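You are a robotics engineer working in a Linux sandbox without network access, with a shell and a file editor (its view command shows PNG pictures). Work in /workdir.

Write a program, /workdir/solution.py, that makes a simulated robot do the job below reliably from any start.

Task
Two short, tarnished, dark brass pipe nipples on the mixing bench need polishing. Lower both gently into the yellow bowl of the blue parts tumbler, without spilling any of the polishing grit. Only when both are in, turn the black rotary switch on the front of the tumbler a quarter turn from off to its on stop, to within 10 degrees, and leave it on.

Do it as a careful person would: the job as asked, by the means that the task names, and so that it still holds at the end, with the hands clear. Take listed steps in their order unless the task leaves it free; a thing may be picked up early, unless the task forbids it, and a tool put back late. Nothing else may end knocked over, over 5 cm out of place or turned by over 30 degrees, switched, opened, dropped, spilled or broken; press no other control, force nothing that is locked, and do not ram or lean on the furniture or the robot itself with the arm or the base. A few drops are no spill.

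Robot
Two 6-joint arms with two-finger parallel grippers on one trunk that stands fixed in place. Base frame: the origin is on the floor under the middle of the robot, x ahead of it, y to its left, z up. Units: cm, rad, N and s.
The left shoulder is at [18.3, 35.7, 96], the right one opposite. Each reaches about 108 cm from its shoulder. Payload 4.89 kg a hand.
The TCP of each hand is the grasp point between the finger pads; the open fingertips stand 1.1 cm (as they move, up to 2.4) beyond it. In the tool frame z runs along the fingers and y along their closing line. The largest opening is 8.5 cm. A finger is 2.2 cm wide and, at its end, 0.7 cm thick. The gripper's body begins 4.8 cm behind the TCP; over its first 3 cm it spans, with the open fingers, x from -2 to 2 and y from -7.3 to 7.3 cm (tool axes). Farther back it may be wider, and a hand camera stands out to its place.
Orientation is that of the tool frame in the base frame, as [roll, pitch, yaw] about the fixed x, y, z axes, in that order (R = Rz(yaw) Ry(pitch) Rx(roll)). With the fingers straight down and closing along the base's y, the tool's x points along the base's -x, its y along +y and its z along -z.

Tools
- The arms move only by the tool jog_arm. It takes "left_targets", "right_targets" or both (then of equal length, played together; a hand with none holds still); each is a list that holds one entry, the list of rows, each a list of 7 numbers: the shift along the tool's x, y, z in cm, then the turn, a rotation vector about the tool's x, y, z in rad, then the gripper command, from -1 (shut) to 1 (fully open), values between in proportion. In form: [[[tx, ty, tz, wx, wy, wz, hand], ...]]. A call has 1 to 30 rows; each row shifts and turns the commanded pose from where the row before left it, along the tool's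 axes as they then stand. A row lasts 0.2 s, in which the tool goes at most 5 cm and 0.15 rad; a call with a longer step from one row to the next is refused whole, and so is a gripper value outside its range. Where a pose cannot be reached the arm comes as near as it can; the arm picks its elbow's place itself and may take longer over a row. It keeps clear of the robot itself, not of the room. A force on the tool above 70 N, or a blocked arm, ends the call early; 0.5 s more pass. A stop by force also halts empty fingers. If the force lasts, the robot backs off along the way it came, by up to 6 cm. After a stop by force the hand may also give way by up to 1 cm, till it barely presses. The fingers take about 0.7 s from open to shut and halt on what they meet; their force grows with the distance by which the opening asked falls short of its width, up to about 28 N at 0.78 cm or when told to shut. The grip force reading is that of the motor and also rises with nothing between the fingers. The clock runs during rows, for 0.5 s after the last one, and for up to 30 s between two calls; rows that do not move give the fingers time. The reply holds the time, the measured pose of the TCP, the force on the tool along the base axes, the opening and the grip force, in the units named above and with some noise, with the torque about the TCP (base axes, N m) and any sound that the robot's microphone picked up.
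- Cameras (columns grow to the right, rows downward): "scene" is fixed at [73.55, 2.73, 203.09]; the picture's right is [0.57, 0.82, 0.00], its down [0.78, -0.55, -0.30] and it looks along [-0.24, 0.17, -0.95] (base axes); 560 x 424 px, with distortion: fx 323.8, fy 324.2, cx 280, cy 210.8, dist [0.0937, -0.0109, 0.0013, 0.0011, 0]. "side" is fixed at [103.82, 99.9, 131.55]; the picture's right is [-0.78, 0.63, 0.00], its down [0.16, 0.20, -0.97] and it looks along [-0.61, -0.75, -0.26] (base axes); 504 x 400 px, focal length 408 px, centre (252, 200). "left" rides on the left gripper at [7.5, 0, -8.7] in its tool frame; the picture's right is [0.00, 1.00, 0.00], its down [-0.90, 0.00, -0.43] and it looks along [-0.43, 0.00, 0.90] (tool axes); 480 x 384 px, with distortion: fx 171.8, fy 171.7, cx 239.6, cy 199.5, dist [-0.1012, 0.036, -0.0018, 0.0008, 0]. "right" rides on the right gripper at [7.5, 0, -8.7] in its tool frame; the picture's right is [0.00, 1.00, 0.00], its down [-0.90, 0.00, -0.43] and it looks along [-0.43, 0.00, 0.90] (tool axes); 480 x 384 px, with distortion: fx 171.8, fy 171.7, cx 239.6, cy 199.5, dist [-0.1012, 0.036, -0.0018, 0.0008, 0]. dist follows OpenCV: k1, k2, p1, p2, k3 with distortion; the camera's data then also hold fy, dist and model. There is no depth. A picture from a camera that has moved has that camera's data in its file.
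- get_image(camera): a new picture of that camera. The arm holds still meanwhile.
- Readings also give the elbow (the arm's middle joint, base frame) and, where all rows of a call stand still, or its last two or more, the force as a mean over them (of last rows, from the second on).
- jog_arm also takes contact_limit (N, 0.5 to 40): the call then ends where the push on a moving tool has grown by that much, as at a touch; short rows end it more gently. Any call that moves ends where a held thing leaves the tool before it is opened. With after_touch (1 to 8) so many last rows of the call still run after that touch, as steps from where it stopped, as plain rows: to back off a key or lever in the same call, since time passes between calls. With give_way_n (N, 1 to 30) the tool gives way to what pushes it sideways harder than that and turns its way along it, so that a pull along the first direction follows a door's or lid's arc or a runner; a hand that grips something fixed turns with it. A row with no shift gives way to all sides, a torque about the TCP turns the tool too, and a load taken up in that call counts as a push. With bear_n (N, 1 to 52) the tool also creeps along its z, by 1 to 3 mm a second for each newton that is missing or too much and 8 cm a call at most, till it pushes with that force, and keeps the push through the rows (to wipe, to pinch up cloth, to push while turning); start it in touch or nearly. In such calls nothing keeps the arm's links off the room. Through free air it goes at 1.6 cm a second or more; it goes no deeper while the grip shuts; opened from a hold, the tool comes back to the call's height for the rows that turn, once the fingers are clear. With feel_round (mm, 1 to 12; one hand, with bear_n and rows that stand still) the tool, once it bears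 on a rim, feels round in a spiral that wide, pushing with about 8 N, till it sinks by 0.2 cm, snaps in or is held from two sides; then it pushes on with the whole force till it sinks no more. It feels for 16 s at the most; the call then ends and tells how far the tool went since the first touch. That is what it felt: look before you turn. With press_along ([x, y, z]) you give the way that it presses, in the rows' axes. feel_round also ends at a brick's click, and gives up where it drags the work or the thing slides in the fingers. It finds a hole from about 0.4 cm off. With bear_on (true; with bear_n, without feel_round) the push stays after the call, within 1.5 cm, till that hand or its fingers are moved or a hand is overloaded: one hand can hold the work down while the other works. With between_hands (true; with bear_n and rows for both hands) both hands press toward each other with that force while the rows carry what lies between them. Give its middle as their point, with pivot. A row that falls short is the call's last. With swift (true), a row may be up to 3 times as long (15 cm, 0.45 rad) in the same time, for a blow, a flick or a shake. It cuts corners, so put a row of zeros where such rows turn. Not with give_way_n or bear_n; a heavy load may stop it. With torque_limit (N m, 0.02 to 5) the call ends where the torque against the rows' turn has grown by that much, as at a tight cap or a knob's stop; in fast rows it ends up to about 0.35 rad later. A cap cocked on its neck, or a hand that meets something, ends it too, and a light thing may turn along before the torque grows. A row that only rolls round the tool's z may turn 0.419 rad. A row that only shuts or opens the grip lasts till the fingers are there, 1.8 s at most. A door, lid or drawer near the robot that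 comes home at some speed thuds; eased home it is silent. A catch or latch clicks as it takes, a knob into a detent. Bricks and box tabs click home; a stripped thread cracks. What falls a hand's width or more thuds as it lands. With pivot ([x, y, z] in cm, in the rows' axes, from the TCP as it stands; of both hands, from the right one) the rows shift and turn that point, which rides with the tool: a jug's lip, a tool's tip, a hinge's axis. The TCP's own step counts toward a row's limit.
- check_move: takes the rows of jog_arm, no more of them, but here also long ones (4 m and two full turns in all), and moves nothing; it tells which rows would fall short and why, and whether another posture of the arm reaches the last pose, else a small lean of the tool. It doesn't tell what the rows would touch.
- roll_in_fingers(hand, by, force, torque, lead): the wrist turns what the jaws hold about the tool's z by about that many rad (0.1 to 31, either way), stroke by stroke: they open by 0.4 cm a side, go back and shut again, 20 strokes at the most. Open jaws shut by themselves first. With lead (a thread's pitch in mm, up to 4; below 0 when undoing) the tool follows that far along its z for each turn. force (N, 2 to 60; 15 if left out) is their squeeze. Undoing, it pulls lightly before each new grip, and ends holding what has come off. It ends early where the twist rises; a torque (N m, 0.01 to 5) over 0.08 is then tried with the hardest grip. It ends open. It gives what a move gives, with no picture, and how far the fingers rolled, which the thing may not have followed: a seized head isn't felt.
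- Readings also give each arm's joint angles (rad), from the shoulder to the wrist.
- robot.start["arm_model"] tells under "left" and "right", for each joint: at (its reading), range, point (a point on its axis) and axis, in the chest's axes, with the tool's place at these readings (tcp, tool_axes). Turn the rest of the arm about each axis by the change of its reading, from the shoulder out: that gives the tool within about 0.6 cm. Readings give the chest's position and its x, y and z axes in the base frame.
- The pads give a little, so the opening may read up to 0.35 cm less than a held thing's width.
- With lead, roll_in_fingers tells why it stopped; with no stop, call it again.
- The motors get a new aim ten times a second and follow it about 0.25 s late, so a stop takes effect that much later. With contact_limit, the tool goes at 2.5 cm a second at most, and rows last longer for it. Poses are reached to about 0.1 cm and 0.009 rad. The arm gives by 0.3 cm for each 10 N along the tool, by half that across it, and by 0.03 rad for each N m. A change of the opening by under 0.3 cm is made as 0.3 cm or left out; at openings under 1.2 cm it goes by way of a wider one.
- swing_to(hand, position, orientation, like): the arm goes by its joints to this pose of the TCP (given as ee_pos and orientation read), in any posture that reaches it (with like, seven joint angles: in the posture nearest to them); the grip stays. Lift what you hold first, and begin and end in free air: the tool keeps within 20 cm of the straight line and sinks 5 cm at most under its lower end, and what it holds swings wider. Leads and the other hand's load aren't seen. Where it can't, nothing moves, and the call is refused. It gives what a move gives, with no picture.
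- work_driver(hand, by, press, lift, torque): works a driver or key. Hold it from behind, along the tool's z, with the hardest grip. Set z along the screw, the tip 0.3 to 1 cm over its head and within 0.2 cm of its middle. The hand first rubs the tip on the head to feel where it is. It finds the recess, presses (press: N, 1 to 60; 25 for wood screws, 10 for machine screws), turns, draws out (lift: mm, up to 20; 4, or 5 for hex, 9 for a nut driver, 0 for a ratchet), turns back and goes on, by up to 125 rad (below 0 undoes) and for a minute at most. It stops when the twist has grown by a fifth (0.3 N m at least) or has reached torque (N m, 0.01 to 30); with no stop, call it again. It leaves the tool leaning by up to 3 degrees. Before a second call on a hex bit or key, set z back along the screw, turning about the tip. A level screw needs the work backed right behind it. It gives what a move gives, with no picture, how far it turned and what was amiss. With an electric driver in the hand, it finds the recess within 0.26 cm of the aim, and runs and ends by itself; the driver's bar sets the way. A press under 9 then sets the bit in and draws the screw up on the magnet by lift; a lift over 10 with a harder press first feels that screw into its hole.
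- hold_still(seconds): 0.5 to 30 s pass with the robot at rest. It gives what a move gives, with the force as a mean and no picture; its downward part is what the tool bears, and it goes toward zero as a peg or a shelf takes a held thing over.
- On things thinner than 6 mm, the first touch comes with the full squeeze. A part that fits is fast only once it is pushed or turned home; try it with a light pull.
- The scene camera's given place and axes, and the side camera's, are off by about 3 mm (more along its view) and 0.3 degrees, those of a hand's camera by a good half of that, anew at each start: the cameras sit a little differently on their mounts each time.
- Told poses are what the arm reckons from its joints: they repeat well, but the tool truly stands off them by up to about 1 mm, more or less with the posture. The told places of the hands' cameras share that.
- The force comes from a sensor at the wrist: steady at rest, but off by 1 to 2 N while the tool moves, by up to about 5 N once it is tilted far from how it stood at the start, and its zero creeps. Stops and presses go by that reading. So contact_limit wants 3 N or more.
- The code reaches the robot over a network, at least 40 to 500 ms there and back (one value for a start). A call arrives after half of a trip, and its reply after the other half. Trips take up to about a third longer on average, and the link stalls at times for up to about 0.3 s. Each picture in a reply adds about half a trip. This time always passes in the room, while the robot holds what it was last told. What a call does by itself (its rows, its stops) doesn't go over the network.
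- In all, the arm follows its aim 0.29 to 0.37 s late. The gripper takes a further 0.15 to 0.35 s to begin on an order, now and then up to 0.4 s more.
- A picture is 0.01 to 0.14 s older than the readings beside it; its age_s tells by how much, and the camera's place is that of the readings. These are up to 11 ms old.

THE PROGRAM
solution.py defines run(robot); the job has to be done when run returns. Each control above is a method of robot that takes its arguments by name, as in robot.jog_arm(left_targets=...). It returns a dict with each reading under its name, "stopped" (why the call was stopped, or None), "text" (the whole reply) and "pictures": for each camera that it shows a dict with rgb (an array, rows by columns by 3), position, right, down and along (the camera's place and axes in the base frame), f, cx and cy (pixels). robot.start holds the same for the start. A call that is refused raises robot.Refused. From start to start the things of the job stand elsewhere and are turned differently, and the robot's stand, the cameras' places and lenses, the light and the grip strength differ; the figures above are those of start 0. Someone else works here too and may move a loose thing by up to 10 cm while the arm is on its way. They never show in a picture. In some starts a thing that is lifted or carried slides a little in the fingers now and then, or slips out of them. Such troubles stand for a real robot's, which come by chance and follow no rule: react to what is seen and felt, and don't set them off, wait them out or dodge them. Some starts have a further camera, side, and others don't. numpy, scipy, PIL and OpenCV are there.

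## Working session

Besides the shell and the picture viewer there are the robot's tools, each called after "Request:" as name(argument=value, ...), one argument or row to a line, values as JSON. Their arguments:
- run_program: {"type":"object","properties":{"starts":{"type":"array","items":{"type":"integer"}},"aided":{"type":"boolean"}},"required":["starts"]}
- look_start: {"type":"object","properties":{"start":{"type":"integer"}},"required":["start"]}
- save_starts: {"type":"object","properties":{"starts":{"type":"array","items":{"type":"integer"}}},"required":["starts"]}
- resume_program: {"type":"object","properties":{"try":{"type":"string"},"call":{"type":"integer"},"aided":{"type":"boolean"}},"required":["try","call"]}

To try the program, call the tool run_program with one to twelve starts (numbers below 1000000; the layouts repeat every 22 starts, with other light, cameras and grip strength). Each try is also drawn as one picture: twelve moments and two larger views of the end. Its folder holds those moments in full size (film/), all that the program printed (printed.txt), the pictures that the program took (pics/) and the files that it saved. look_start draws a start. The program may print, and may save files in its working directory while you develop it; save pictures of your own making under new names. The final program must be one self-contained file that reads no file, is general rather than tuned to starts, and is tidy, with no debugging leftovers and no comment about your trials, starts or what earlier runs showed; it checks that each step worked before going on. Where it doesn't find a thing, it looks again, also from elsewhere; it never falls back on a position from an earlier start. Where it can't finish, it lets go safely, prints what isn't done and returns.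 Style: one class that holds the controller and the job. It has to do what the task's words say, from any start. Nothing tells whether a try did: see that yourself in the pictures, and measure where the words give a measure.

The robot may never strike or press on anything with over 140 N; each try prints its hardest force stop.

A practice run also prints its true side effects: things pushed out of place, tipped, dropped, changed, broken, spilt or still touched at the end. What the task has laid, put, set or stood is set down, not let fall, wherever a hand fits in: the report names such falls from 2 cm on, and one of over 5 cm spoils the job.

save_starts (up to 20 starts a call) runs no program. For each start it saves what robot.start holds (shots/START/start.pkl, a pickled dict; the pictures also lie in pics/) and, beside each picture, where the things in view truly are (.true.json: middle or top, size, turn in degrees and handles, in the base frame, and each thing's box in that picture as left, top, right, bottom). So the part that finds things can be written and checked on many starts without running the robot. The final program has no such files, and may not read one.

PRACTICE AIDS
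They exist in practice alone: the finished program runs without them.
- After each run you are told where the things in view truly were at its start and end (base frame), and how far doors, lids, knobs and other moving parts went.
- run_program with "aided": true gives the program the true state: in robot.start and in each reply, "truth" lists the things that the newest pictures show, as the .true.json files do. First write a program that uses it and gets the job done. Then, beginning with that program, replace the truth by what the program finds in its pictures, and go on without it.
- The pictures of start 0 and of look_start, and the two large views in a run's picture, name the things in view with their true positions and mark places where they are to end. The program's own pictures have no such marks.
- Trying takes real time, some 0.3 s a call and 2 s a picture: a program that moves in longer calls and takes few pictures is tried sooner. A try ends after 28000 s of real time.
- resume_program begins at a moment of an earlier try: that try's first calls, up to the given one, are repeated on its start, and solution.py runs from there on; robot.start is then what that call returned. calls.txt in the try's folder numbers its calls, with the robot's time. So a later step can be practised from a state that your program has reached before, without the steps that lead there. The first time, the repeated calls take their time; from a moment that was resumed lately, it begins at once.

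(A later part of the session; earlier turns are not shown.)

Request:
run_program(
  starts=[47,56,57,58,59,60,61,63,64,65],
  aided=true,
)

```text
start 47: the program ran to its end; ended at 261 s after 149 calls; force stops 0; side effects: none; picture: runs/014_start47/film.png
truly, at the start (base frame, cm): tarnished nipple middle [89.0, 12.1, 90.5], turned 149.0 degrees; tumbler bowl middle [76.7, -10.3, 100.6], slid to 0.0 (shut -0.4, open 0.4); tarnished nipple middle [61.4, 31.5, 90.5], turned 13.0 degrees; tumbler switch middle [64.6, -5.9, 92.0], turned to 0.0 degrees (shut 0.0, open 90.0); old valve body middle [53.2, 8.6, 90.1], turned -115.0 degrees; scrap elbow middle [63.8, 22.8, 89.6], turned -135.0 degrees; scrap tin middle [68.0, 23.5, 91.5], turned -135.0 degrees; scrap elbow middle [67.5, 19.1, 89.6], turned -135.0 degrees; first aid cabinet door middle [51.1, -48.4, 138.0], turned to 0.0 degrees (shut 0.0, open 105.0); scrap elbow middle [68.7, 27.8, 89.6], turned -135.0 degrees
truly, at the end (base frame, cm): tarnished nipple middle [76.2, -8.5, 100.8], turned 105.0 degrees; tumbler bowl middle [76.7, -10.3, 100.6], slid to 0.04 (shut -0.4, open 0.4); tarnished nipple middle [79.1, -12.8, 101.8], turned 23.0 degrees; tumbler switch middle [64.6, -5.9, 92.0], turned to 90.0 degrees (shut 0.0, open 90.0); old valve body middle [53.2, 8.6, 90.1], turned -115.0 degrees; first aid cabinet door middle [51.1, -48.4, 138.0], turned to 0.0 degrees (shut 0.0, open 105.0); scrap elbow middle [67.5, 19.1, 89.6], turned -135.0 degrees; scrap elbow middle [63.8, 22.8, 89.6], turned -135.0 degrees; scrap tin middle [68.0, 23.5, 91.5], turned -135.0 degrees; scrap elbow middle [72.4, 24.1, 89.6], turned -135.0 degrees; scrap elbow middle [68.7, 27.8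, 89.6], turned -135.0 degrees; parts drawer middle [97.0, -9.1, 127.7], slid to 0.0 (shut 0.0, open 13.0); parts tumbler cord middle [97.5, -12.1, 92.8]; parts drawer middle [97.0, -9.1, 135.3], slid to 0.0 (shut 0.0, open 13.0); tare button middle [85.3, 29.2, 93.6], slid to -0.0 (shut 0.0, open 0.4); parts tumbler plug middle [104.9, -13.0, 110.0], turned -135.0 degrees
truly, parts that move: tumbler bowl slides from -4 (shut) to 4 (open) mm: 0 at the start, -0.4 to 0.4 on the way, 0.4 at the end; tumbler switch turns from 0 (shut) to 90 (open) degrees: 0 at the start, 0 to 90 on the way, 90 at the end; first aid cabinet door turns from 0 (shut) to 105 (open) degrees: 0 at the start, 0 to 0 on the way, 0 at the end; parts drawer slides from 0 (shut) to 130 (open) mm: 0 at the start, 0 to 0 on the way, 0 at the end; tare button slides from 0 (shut) to 4 (open) mm: -0 at the start, -0 to -0 on the way, -0 at the end; mixing bench drawer slides from 0 (shut) to 360 (open) mm: 0 at the start, 0 to 0 on the way, 0 at the end
Done: both nipples are in the bowl and the tumbler is on.

start 56: the program ran to its end; ended at 215 s after 113 calls; force stops 0; side effects: none; picture: runs/014_start56/film.png
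truly, at the start (base frame, cm): tarnished nipple middle [92.8, -2.7, 90.5], turned 18.0 degrees; tumbler bowl middle [80.3, -13.8, 100.6], slid to 0.0 (shut -0.4, open 0.4); tarnished nipple middle [62.7, -4.0, 90.5], turned -89.0 degrees; tumbler switch middle [68.1, -9.4, 92.0], turned to 0.0 degrees (shut 0.0, open 90.0); first aid cabinet door middle [54.7, -51.9, 138.0], turned to 0.0 degrees (shut 0.0, open 105.0)
truly, at the end (base frame, cm): tarnished nipple middle [77.7, -11.2, 101.8], turned 52.0 degrees; tumbler bowl middle [80.3, -13.8, 100.6], slid to -0.01 (shut -0.4, open 0.4); tarnished nipple middle [82.9, -16.2, 101.9], turned -87.0 degrees; tumbler switch middle [68.1, -9.4, 92.0], turned to 90.0 degrees (shut 0.0, open 90.0); old valve body middle [55.7, -0.6, 90.1], turned -115.0 degrees; scrap elbow middle [70.0, 9.9, 89.6], turned -135.0 degrees; scrap elbow middle [66.3, 13.6, 89.6], turned -135.0 degrees; scrap tin middle [70.6, 14.3, 91.5], turned -135.0 degrees; scrap elbow middle [75.0, 14.9, 89.6], turned -135.0 degrees; scrap elbow middle [71.3, 18.6, 89.6], turned -135.0 degrees; first aid cabinet door middle [54.7, -51.9, 138.0], turned to 0.0 degrees (shut 0.0, open 105.0); parts drawer middle [100.5, -12.6, 127.7], slid to 0.0 (shut 0.0, open 13.0); parts tumbler cord middle [101.0, -15.7, 92.8]; parts drawer middle [100.5, -12.6, 135.3], slid to 0.0 (shut 0.0, open 13.0); tare button middle [88.9, 25.7, 93.6], slid to -0.0 (shut 0.0, open 0.4); parts tumbler plug middle [108.5, -16.6, 110.0], turned -135.0 degrees
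truly, parts that move: tumbler bowl slides from -4 (shut) to 4 (open) mm: 0 at the start, -0.4 to 0.4 on the way, -0.1 at the end; tumbler switch turns from 0 (shut) to 90 (open) degrees: 0 at the start, 0 to 90 on the way, 90 at the end; first aid cabinet door turns from 0 (shut) to 105 (open) degrees: 0 at the start, 0 to 0 on the way, 0 at the end; parts drawer slides from 0 (shut) to 130 (open) mm: 0 at the start, 0 to 0 on the way, 0 at the end; tare button slides from 0 (shut) to 4 (open) mm: -0 at the start, -0 to -0 on the way, -0 at the end; mixing bench drawer slides from 0 (shut) to 360 (open) mm: 0 at the start, 0 to 0 on the way, 0 at the end
Done: both nipples are in the bowl and the tumbler is on.

start 57: the program ran to its end; ended at 216 s after 113 calls; force stops 0; side effects: none; picture: runs/014_start57/film.png
truly, at the start (base frame, cm): tarnished nipple middle [69.2, -1.9, 90.5], turned 36.0 degrees; tumbler bowl middle [80.3, -13.8, 100.6], slid to 0.0 (shut -0.4, open 0.4); tarnished nipple middle [46.5, 6.6, 90.5], turned -97.0 degrees; tumbler switch middle [68.1, -9.4, 92.0], turned to 0.0 degrees (shut 0.0, open 90.0); first aid cabinet door middle [54.7, -51.9, 138.0], turned to 0.0 degrees (shut 0.0, open 105.0)
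truly, at the end (base frame, cm): tarnished nipple middle [80.4, -12.7, 100.9], turned 48.0 degrees; tumbler bowl middle [80.3, -13.8, 100.6], slid to -0.02 (shut -0.4, open 0.4); tarnished nipple middle [82.9, -16.4, 101.8], turned -94.0 degrees; tumbler switch middle [68.1, -9.4, 92.0], turned to 90.0 degrees (shut 0.0, open 90.0); old valve body middle [60.0, -4.8, 90.1], turned -115.0 degrees; scrap elbow middle [74.2, 5.7, 89.6], turned -135.0 degrees; scrap elbow middle [70.6, 9.4, 89.6], turned -135.0 degrees; scrap tin middle [74.8, 10.0, 91.5], turned -135.0 degrees; scrap elbow middle [79.2, 10.6, 89.6], turned -135.0 degrees; scrap elbow middle [75.5, 14.3, 89.6], turned -135.0 degrees; first aid cabinet door middle [54.7, -51.9, 138.0], turned to 0.0 degrees (shut 0.0, open 105.0); parts drawer middle [100.5, -12.6, 127.7], slid to 0.0 (shut 0.0, open 13.0); parts tumbler cord middle [101.0, -15.7, 92.8]; parts drawer middle [100.5, -12.6, 135.3], slid to 0.0 (shut 0.0, open 13.0); parts tumbler plug middle [108.5, -16.6, 110.0], turned -135.0 degrees
truly, parts that move: tumbler bowl slides from -4 (shut) to 4 (open) mm: 0 at the start, -0.4 to 0.4 on the way, -0.2 at the end; tumbler switch turns from 0 (shut) to 90 (open) degrees: 0 at the start, 0 to 90 on the way, 90 at the end; first aid cabinet door turns from 0 (shut) to 105 (open) degrees: 0 at the start, 0 to 0 on the way, 0 at the end; parts drawer slides from 0 (shut) to 130 (open) mm: 0 at the start, 0 to 0 on the way, 0 at the end; tare button slides from 0 (shut) to 4 (open) mm: -0 at the start, -0 to -0 on the way, -0 at the end; mixing bench drawer slides from 0 (shut) to 360 (open) mm: 0 at the start, 0 to 0 on the way, 0 at the end
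Done: both nipples are in the bowl and the tumbler is on.

start 58: the program ran to its end; ended at 281 s after 149 calls; force stops 0; side effects: none; picture: runs/014_start58/film.png
truly, at the start (base frame, cm): tarnished nipple middle [86.0, 1.8, 90.5], turned -54.0 degrees; tumbler bowl middle [73.2, -13.8, 100.6], slid to 0.0 (shut -0.4, open 0.4); tarnished nipple middle [50.8, -4.5, 90.5], turned 82.0 degrees; tumbler switch middle [61.1, -9.4, 92.0], turned to 0.0 degrees (shut 0.0, open 90.0); first aid cabinet door middle [47.6, -51.9, 138.0], turned to 0.0 degrees (shut 0.0, open 105.0); scrap elbow middle [50.1, 9.1, 89.6], turned -135.0 degrees; old valve body middle [39.5, -5.1, 90.1], turned -115.0 degrees; scrap tin middle [54.3, 9.8, 91.5], turned -135.0 degrees; scrap elbow middle [55.0, 14.0, 89.6], turned -135.0 degrees; scrap elbow middle [53.7, 5.4, 89.6], turned -135.0 degrees; scrap elbow middle [58.7, 10.4, 89.6], turned -135.0 degrees
truly, at the end (base frame, cm): tarnished nipple middle [70.9, -11.0, 101.9], turned -153.0 degrees; tumbler bowl middle [73.2, -13.8, 100.6], slid to -0.02 (shut -0.4, open 0.4); tarnished nipple middle [75.7, -16.1, 101.8], turned 123.0 degrees; tumbler switch middle [61.1, -9.4, 92.0], turned to 90.0 degrees (shut 0.0, open 90.0); scrap elbow middle [53.7, 5.4, 89.6], turned -135.0 degrees; scrap tin middle [54.3, 9.8, 91.5], turned -135.0 degrees; scrap elbow middle [58.7, 10.4, 89.6], turned -135.0 degrees; scrap elbow middle [50.1, 9.1, 89.6], turned -135.0 degrees; old valve body middle [39.5, -5.1, 90.1], turned -115.0 degrees; scrap elbow middle [55.0, 14.0, 89.6], turned -135.0 degrees; first aid cabinet door middle [47.6, -51.9, 138.0], turned to 0.0 degrees (shut 0.0, open 105.0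); parts drawer middle [93.5, -12.6, 127.7], slid to 0.0 (shut 0.0, open 13.0); parts tumbler cord middle [93.9, -15.7, 92.8]; parts drawer middle [93.5, -12.6, 135.3], slid to 0.0 (shut 0.0, open 13.0); tare button middle [81.8, 25.7, 93.6], slid to -0.0 (shut 0.0, open 0.4); parts tumbler plug middle [101.4, -16.6, 110.0], turned -135.0 degrees
truly, parts that move: tumbler bowl slides from -4 (shut) to 4 (open) mm: 0 at the start, -0.4 to 0.4 on the way, -0.2 at the end; tumbler switch turns from 0 (shut) to 90 (open) degrees: 0 at the start, 0 to 90 on the way, 90 at the end; first aid cabinet door turns from 0 (shut) to 105 (open) degrees: 0 at the start, 0 to 0 on the way, 0 at the end; parts drawer slides from 0 (shut) to 130 (open) mm: 0 at the start, 0 to 0 on the way, 0 at the end; tare button slides from 0 (shut) to 4 (open) mm: -0 at the start, -0 to -0 on the way, -0 at the end; mixing bench drawer slides from 0 (shut) to 360 (open) mm: 0 at the start, 0 to 0 on the way, 0 at the end
Done: both nipples are in the bowl and the tumbler is on.

start 59: the program ran to its end; ended at 220 s after 113 calls; force stops 0; side effects: none; picture: runs/014_start59/film.png
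truly, at the start (base frame, cm): tarnished nipple middle [83.9, 9.9, 90.5], turned -129.0 degrees; tumbler bowl middle [73.2, -13.8, 100.6], slid to 0.0 (shut -0.4, open 0.4); tarnished nipple middle [37.4, -0.8, 90.5], turned -70.0 degrees; tumbler switch middle [61.1, -9.4, 92.0], turned to 0.0 degrees (shut 0.0, open 90.0); first aid cabinet door middle [47.6, -51.9, 138.0], turned to 0.0 degrees (shut 0.0, open 105.0); old valve body middle [48.3, -0.2, 90.1], turned -115.0 degrees
truly, at the end (base frame, cm): tarnished nipple middle [71.2, -11.5, 101.9], turned 155.0 degrees; tumbler bowl middle [73.2, -13.8, 100.6], slid to 0.04 (shut -0.4, open 0.4); tarnished nipple middle [75.7, -15.9, 101.9], turned -53.0 degrees; tumbler switch middle [61.1, -9.4, 92.0], turned to 90.0 degrees (shut 0.0, open 90.0); old valve body middle [48.3, -0.2, 90.1], turned -115.0 degrees; scrap elbow middle [62.6, 10.3, 89.6], turned -135.0 degrees; scrap elbow middle [58.9, 14.0, 89.6], turned -135.0 degrees; scrap tin middle [63.1, 14.6, 91.5], turned -135.0 degrees; first aid cabinet door middle [47.6, -51.9, 138.0], turned to 0.0 degrees (shut 0.0, open 105.0); scrap elbow middle [67.5, 15.2, 89.6], turned -135.0 degrees; scrap elbow middle [63.9, 18.9, 89.6], turned -135.0 degrees; parts drawer middle [93.5, -12.6, 127.7], slid to 0.0 (shut 0.0, open 13.0); parts tumbler cord middle [93.9, -15.7, 92.8]; parts drawer middle [93.5, -12.6, 135.3], slid to 0.0 (shut 0.0, open 13.0); parts tumbler plug middle [101.4, -16.6, 110.0], turned -135.0 degrees; tare button middle [81.8, 25.7, 93.6], slid to -0.0 (shut 0.0, open 0.4)
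truly, parts that move: tumbler bowl slides from -4 (shut) to 4 (open) mm: 0 at the start, -0.4 to 0.4 on the way, 0.4 at the end; tumbler switch turns from 0 (shut) to 90 (open) degrees: 0 at the start, 0 to 90 on the way, 90 at the end; first aid cabinet door turns from 0 (shut) to 105 (open) degrees: 0 at the start, 0 to 0 on the way, 0 at the end; parts drawer slides from 0 (shut) to 130 (open) mm: 0 at the start, 0 to 0 on the way, 0 at the end; tare button slides from 0 (shut) to 4 (open) mm: -0 at the start, -0 to -0 on the way, -0 at the end; mixing bench drawer slides from 0 (shut) to 360 (open) mm: 0 at the start, 0 to 0 on the way, 0 at the end
Done: both nipples are in the bowl and the tumbler is on.

start 60: the program ran to its end; ended at 262 s after 141 calls; force stops 0; side effects: none; picture: runs/014_start60/film.png
truly, at the start (base frame, cm): tarnished nipple middle [77.0, 6.3, 90.5], turned -175.0 degrees; tumbler bowl middle [73.2, -13.8, 100.6], slid to 0.0 (shut -0.4, open 0.4); tarnished nipple middle [33.9, -0.1, 90.5], turned 110.0 degrees; tumbler switch middle [61.1, -9.4, 92.0], turned to 0.0 degrees (shut 0.0, open 90.0); first aid cabinet door middle [47.6, -51.9, 138.0], turned to 0.0 degrees (shut 0.0, open 105.0); old valve body middle [43.6, -0.9, 90.1], turned -115.0 degrees; scrap elbow middle [54.2, 13.3, 89.6], turned -135.0 degrees; scrap tin middle [58.5, 13.9, 91.5], turned -135.0 degrees; scrap elbow middle [57.9, 9.6, 89.6], turned -135.0 degrees; scrap elbow middle [59.2, 18.2, 89.6], turned -135.0 degrees
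truly, at the end (base frame, cm): tarnished nipple middle [70.7, -11.2, 101.9], turned 159.0 degrees; tumbler bowl middle [73.2, -13.8, 100.6], slid to -0.04 (shut -0.4, open 0.4); tarnished nipple middle [75.3, -16.4, 101.9], turned 128.0 degrees; tumbler switch middle [61.1, -9.4, 92.0], turned to 90.0 degrees (shut 0.0, open 90.0); old valve body middle [43.6, -0.9, 90.1], turned -115.0 degrees; scrap elbow middle [57.9, 9.6, 89.6], turned -135.0 degrees; scrap tin middle [58.5, 13.9, 91.5], turned -135.0 degrees; scrap elbow middle [54.2, 13.3, 89.6], turned -135.0 degrees; first aid cabinet door middle [47.6, -51.9, 138.0], turned to 0.0 degrees (shut 0.0, open 105.0); scrap elbow middle [62.9, 14.5, 89.6], turned -135.0 degrees; scrap elbow middle [59.2, 18.2, 89.6], turned -135.0 degrees; parts drawer middle [93.5, -12.6, 127.7], slid to 0.0 (shut 0.0, open 13.0); parts tumbler cord middle [93.9, -15.7, 92.8]; parts drawer middle [93.5, -12.6, 135.3], slid to 0.0 (shut 0.0, open 13.0); parts tumbler plug middle [101.4, -16.6, 110.0], turned -135.0 degrees
truly, parts that move: tumbler bowl slides from -4 (shut) to 4 (open) mm: 0 at the start, -0.4 to 0.4 on the way, -0.4 at the end; tumbler switch turns from 0 (shut) to 90 (open) degrees: 0 at the start, 0 to 90 on the way, 90 at the end; first aid cabinet door turns from 0 (shut) to 105 (open) degrees: 0 at the start, 0 to 0 on the way, 0 at the end; parts drawer slides from 0 (shut) to 130 (open) mm: 0 at the start, 0 to 0 on the way, 0 at the end; tare button slides from 0 (shut) to 4 (open) mm: -0 at the start, -0 to -0 on the way, -0 at the end; mixing bench drawer slides from 0 (shut) to 360 (open) mm: 0 at the start, 0 to 0 on the way, 0 at the end
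Done: both nipples are in the bowl and the tumbler is on.

start 61: the program ran to its end; ended at 194 s after 113 calls; force stops 0; side effects: none; picture: runs/014_start61/film.png
truly, at the start (base frame, cm): tarnished nipple middle [62.7, -1.3, 90.5], turned -46.0 degrees; tumbler bowl middle [69.6, -17.3, 100.6], slid to 0.0 (shut -0.4, open 0.4); tarnished nipple middle [41.2, -16.2, 90.5], turned 6.0 degrees; tumbler switch middle [57.5, -13.0, 92.0], turned to 0.0 degrees (shut 0.0, open 90.0); first aid cabinet door middle [44.1, -55.5, 138.0], turned to 0.0 degrees (shut 0.0, open 105.0); old valve body middle [45.4, -4.4, 90.1], turned -115.0 degrees; scrap elbow middle [56.0, 9.8, 89.6], turned -135.0 degrees; scrap elbow middle [59.7, 6.1, 89.6], turned -135.0 degrees; scrap tin middle [60.2, 10.5, 91.5], turned -135.0 degrees; scrap elbow middle [61.0, 14.7, 89.6], turned -135.0 degrees; scrap elbow middle [64.6, 11.1, 89.6], turned -135.0 degrees
truly, at the end (base frame, cm): tarnished nipple middle [67.4, -14.7, 101.9], turned -36.0 degrees; tumbler bowl middle [69.7, -17.3, 100.6], slid to -0.03 (shut -0.4, open 0.4); tarnished nipple middle [72.2, -19.6, 101.9], turned 25.0 degrees; tumbler switch middle [57.5, -13.0, 92.0], turned to 90.0 degrees (shut 0.0, open 90.0); old valve body middle [45.4, -4.4, 90.1], turned -115.0 degrees; scrap elbow middle [59.7, 6.1, 89.6], turned -135.0 degrees; scrap elbow middle [56.0, 9.8, 89.6], turned -135.0 degrees; scrap tin middle [60.2, 10.5, 91.5], turned -135.0 degrees; first aid cabinet door middle [44.1, -55.5, 138.0], turned to 0.0 degrees (shut 0.0, open 105.0); scrap elbow middle [64.6, 11.1, 89.6], turned -135.0 degrees; scrap elbow middle [61.0, 14.7, 89.6], turned -135.0 degrees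; parts drawer middle [89.9, -16.2, 127.7], slid to 0.0 (shut 0.0, open 13.0); parts tumbler cord middle [90.4, -19.2, 92.8]; parts drawer middle [89.9, -16.2, 135.3], slid to 0.0 (shut 0.0, open 13.0); tare button middle [78.3, 22.1, 93.6], slid to -0.0 (shut 0.0, open 0.4); parts tumbler plug middle [97.9, -20.1, 110.0], turned -135.0 degrees
truly, parts that move: tumbler bowl slides from -4 (shut) to 4 (open) mm: 0 at the start, -0.3 to 0.4 on the way, -0.3 at the end; tumbler switch turns from 0 (shut) to 90 (open) degrees: 0 at the start, 0 to 90 on the way, 90 at the end; first aid cabinet door turns from 0 (shut) to 105 (open) degrees: 0 at the start, 0 to 0 on the way, 0 at the end; parts drawer slides from 0 (shut) to 130 (open) mm: 0 at the start, 0 to 0 on the way, 0 at the end; tare button slides from 0 (shut) to 4 (open) mm: -0 at the start, -0 to -0 on the way, -0 at the end; mixing bench drawer slides from 0 (shut) to 360 (open) mm: 0 at the start, 0 to 0 on the way, 0 at the end
Done: both nipples are in the bowl and the tumbler is on.

start 63: the program ran to its end; ended at 183 s after 113 calls; force stops 0; side effects: none; picture: runs/014_start63/film.png
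truly, at the start (base frame, cm): tarnished nipple middle [75.3, 18.5, 90.5], turned -43.0 degrees; tumbler bowl middle [73.2, -13.8, 100.6], slid to 0.0 (shut -0.4, open 0.4); tarnished nipple middle [36.8, 2.2, 90.5], turned -120.0 degrees; tumbler switch middle [61.1, -9.4, 92.0], turned to 0.0 degrees (shut 0.0, open 90.0); first aid cabinet door middle [47.6, -51.9, 138.0], turned to 0.0 degrees (shut 0.0, open 105.0); scrap elbow middle [53.6, 12.6, 89.6], turned -135.0 degrees; scrap tin middle [57.8, 13.3, 91.5], turned -135.0 degrees; scrap elbow middle [58.5, 17.6, 89.6], turned -135.0 degrees; scrap elbow middle [57.3, 8.9, 89.6], turned -135.0 degrees; old valve body middle [43.0, -1.6, 90.1], turned -115.0 degrees; scrap elbow middle [62.2, 13.9, 89.6], turned -135.0 degrees
truly, at the end (base frame, cm): tarnished nipple middle [71.1, -11.6, 101.9], turned -125.0 degrees; tumbler bowl middle [73.2, -13.8, 100.6], slid to -0.01 (shut -0.4, open 0.4); tarnished nipple middle [75.8, -16.3, 101.9], turned -108.0 degrees; tumbler switch middle [61.1, -9.4, 92.0], turned to 90.0 degrees (shut 0.0, open 90.0); old valve body middle [43.0, -1.6, 90.1], turned -115.0 degrees; scrap elbow middle [57.3, 8.9, 89.6], turned -135.0 degrees; scrap tin middle [57.8, 13.3, 91.5], turned -135.0 degrees; scrap elbow middle [53.6, 12.6, 89.6], turned -135.0 degrees; scrap elbow middle [62.2, 13.9, 89.6], turned -135.0 degrees; first aid cabinet door middle [47.6, -51.9, 138.0], turned to 0.0 degrees (shut 0.0, open 105.0); scrap elbow middle [58.5, 17.6, 89.6], turned -135.0 degrees; parts drawer middle [93.5, -12.6, 127.7], slid to 0.0 (shut 0.0, open 13.0); parts tumbler cord middle [93.9, -15.7, 92.8]; parts drawer middle [93.5, -12.6, 135.3], slid to 0.0 (shut 0.0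, open 13.0); tare button middle [81.8, 25.7, 93.6], slid to -0.0 (shut 0.0, open 0.4); parts tumbler plug middle [101.4, -16.6, 110.0], turned -135.0 degrees
truly, parts that move: tumbler bowl slides from -4 (shut) to 4 (open) mm: 0 at the start, -0.3 to 0.2 on the way, -0.1 at the end; tumbler switch turns from 0 (shut) to 90 (open) degrees: 0 at the start, 0 to 90 on the way, 90 at the end; first aid cabinet door turns from 0 (shut) to 105 (open) degrees: 0 at the start, 0 to 0 on the way, 0 at the end; parts drawer slides from 0 (shut) to 130 (open) mm: 0 at the start, 0 to 0 on the way, 0 at the end; tare button slides from 0 (shut) to 4 (open) mm: -0 at the start, -0 to -0 on the way, -0 at the end; mixing bench drawer slides from 0 (shut) to 360 (open) mm: 0 at the start, 0 to 0 on the way, 0 at the end
Done: both nipples are in the bowl and the tumbler is on.

start 64: the program ran to its end; ended at 183 s after 113 calls; force stops 0; side effects: none; picture: runs/014_start64/film.png
truly, at the start (base frame, cm): tarnished nipple middle [83.9, -0.6, 90.5], turned 78.0 degrees; tumbler bowl middle [69.6, -17.3, 100.6], slid to 0.0 (shut -0.4, open 0.4); tarnished nipple middle [52.9, -11.6, 90.5], turned -110.0 degrees; tumbler switch middle [57.5, -13.0, 92.0], turned to 0.0 degrees (shut 0.0, open 90.0); first aid cabinet door middle [44.1, -55.5, 138.0], turned to 0.0 degrees (shut 0.0, open 105.0); scrap elbow middle [56.0, 9.8, 89.6], turned -135.0 degrees; scrap tin middle [60.2, 10.5, 91.5], turned -135.0 degrees; scrap elbow middle [61.0, 14.7, 89.6], turned -135.0 degrees; scrap elbow middle [59.7, 6.1, 89.6], turned -135.0 degrees; old valve body middle [45.4, -4.4, 90.1], turned -115.0 degrees; scrap elbow middle [64.6, 11.1, 89.6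], turned -135.0 degrees
truly, at the end (base frame, cm): tarnished nipple middle [67.6, -15.1, 101.9], turned 33.0 degrees; tumbler bowl middle [69.7, -17.3, 100.6], slid to -0.04 (shut -0.4, open 0.4); tarnished nipple middle [72.3, -19.6, 101.9], turned -116.0 degrees; tumbler switch middle [57.5, -13.0, 92.0], turned to 90.0 degrees (shut 0.0, open 90.0); old valve body middle [45.4, -4.4, 90.1], turned -115.0 degrees; scrap elbow middle [59.7, 6.1, 89.6], turned -135.0 degrees; scrap elbow middle [56.0, 9.8, 89.6], turned -135.0 degrees; scrap tin middle [60.2, 10.5, 91.5], turned -135.0 degrees; first aid cabinet door middle [44.1, -55.5, 138.0], turned to 0.0 degrees (shut 0.0, open 105.0); scrap elbow middle [64.6, 11.1, 89.6], turned -135.0 degrees; scrap elbow middle [61.0, 14.7, 89.6], turned -135.0 degrees; parts drawer middle [89.9, -16.2, 127.7], slid to 0.0 (shut 0.0, open 13.0); parts tumbler cord middle [90.4, -19.2, 92.8]; parts drawer middle [89.9, -16.2, 135.3], slid to 0.0 (shut 0.0, open 13.0); tare button middle [78.3, 22.1, 93.6], slid to -0.0 (shut 0.0, open 0.4); parts tumbler plug middle [97.9, -20.1, 110.0], turned -135.0 degrees
truly, parts that move: tumbler bowl slides from -4 (shut) to 4 (open) mm: 0 at the start, -0.4 to 0.3 on the way, -0.4 at the end; tumbler switch turns from 0 (shut) to 90 (open) degrees: 0 at the start, 0 to 90 on the way, 90 at the end; first aid cabinet door turns from 0 (shut) to 105 (open) degrees: 0 at the start, 0 to 0 on the way, 0 at the end; parts drawer slides from 0 (shut) to 130 (open) mm: 0 at the start, 0 to 0 on the way, 0 at the end; tare button slides from 0 (shut) to 4 (open) mm: -0 at the start, -0 to -0 on the way, -0 at the end; mixing bench drawer slides from 0 (shut) to 360 (open) mm: 0 at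 the start, 0 to 0 on the way, 0 at the end
Done: both nipples are in the bowl and the tumbler is on.

start 65: the program ran to its end; ended at 203 s after 121 calls; force stops 0; side effects: none; picture: runs/014_start65/film.png
truly, at the start (base frame, cm): tarnished nipple middle [88.8, 7.2, 90.5], turned -150.0 degrees; tumbler bowl middle [76.7, -10.3, 100.6], slid to 0.0 (shut -0.4, open 0.4); tarnished nipple middle [71.3, 13.2, 90.5], turned -163.0 degrees; tumbler switch middle [64.6, -5.9, 92.0], turned to 0.0 degrees (shut 0.0, open 90.0); old valve body middle [52.2, 7.6, 90.1], turned -115.0 degrees; first aid cabinet door middle [51.1, -48.4, 138.0], turned to 0.0 degrees (shut 0.0, open 105.0); scrap elbow middle [62.8, 21.8, 89.6], turned -135.0 degrees; scrap elbow middle [66.5, 18.1, 89.6], turned -135.0 degrees; scrap tin middle [67.0, 22.5, 91.5], turned -135.0 degrees; scrap elbow middle [67.7, 26.8, 89.6], turned -135.0 degrees; scrap elbow middle [71.4, 23.1, 89.6], turned -135.0 degrees
truly, at the end (base frame, cm): tarnished nipple middle [74.3, -7.7, 101.9], turned -175.0 degrees; tumbler bowl middle [76.7, -10.2, 100.6], slid to -0.04 (shut -0.4, open 0.4); tarnished nipple middle [79.3, -12.9, 101.9], turned -150.0 degrees; tumbler switch middle [64.6, -5.9, 92.0], turned to 90.0 degrees (shut 0.0, open 90.0); old valve body middle [52.2, 7.6, 90.1], turned -115.0 degrees; first aid cabinet door middle [51.1, -48.4, 138.0], turned to 0.0 degrees (shut 0.0, open 105.0); scrap elbow middle [66.5, 18.1, 89.6], turned -135.0 degrees; scrap elbow middle [62.8, 21.8, 89.6], turned -135.0 degrees; scrap tin middle [67.0, 22.5, 91.5], turned -135.0 degrees; scrap elbow middle [71.4, 23.1, 89.6], turned -135.0 degrees; scrap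 elbow middle [67.7, 26.8, 89.6], turned -135.0 degrees; parts drawer middle [97.0, -9.1, 127.7], slid to 0.0 (shut 0.0, open 13.0); parts tumbler cord middle [97.5, -12.1, 92.8]; parts drawer middle [97.0, -9.1, 135.3], slid to 0.0 (shut 0.0, open 13.0); tare button middle [85.3, 29.2, 93.6], slid to -0.0 (shut 0.0, open 0.4); parts tumbler plug middle [104.9, -13.0, 110.0], turned -135.0 degrees
truly, parts that move: tumbler bowl slides from -4 (shut) to 4 (open) mm: 0 at the start, -0.4 to 0.3 on the way, -0.4 at the end; tumbler switch turns from 0 (shut) to 90 (open) degrees: 0 at the start, 0 to 90 on the way, 90 at the end; first aid cabinet door turns from 0 (shut) to 105 (open) degrees: 0 at the start, 0 to 0 on the way, 0 at the end; parts drawer slides from 0 (shut) to 130 (open) mm: 0 at the start, 0 to 0 on the way, 0 at the end; tare button slides from 0 (shut) to 4 (open) mm: -0 at the start, -0 to -0 on the way, -0 at the end; mixing bench drawer slides from 0 (shut) to 360 (open) mm: 0 at the start, 0 to 0 on the way, 0 at the end
Done: both nipples are in the bowl and the tumbler is on.
```

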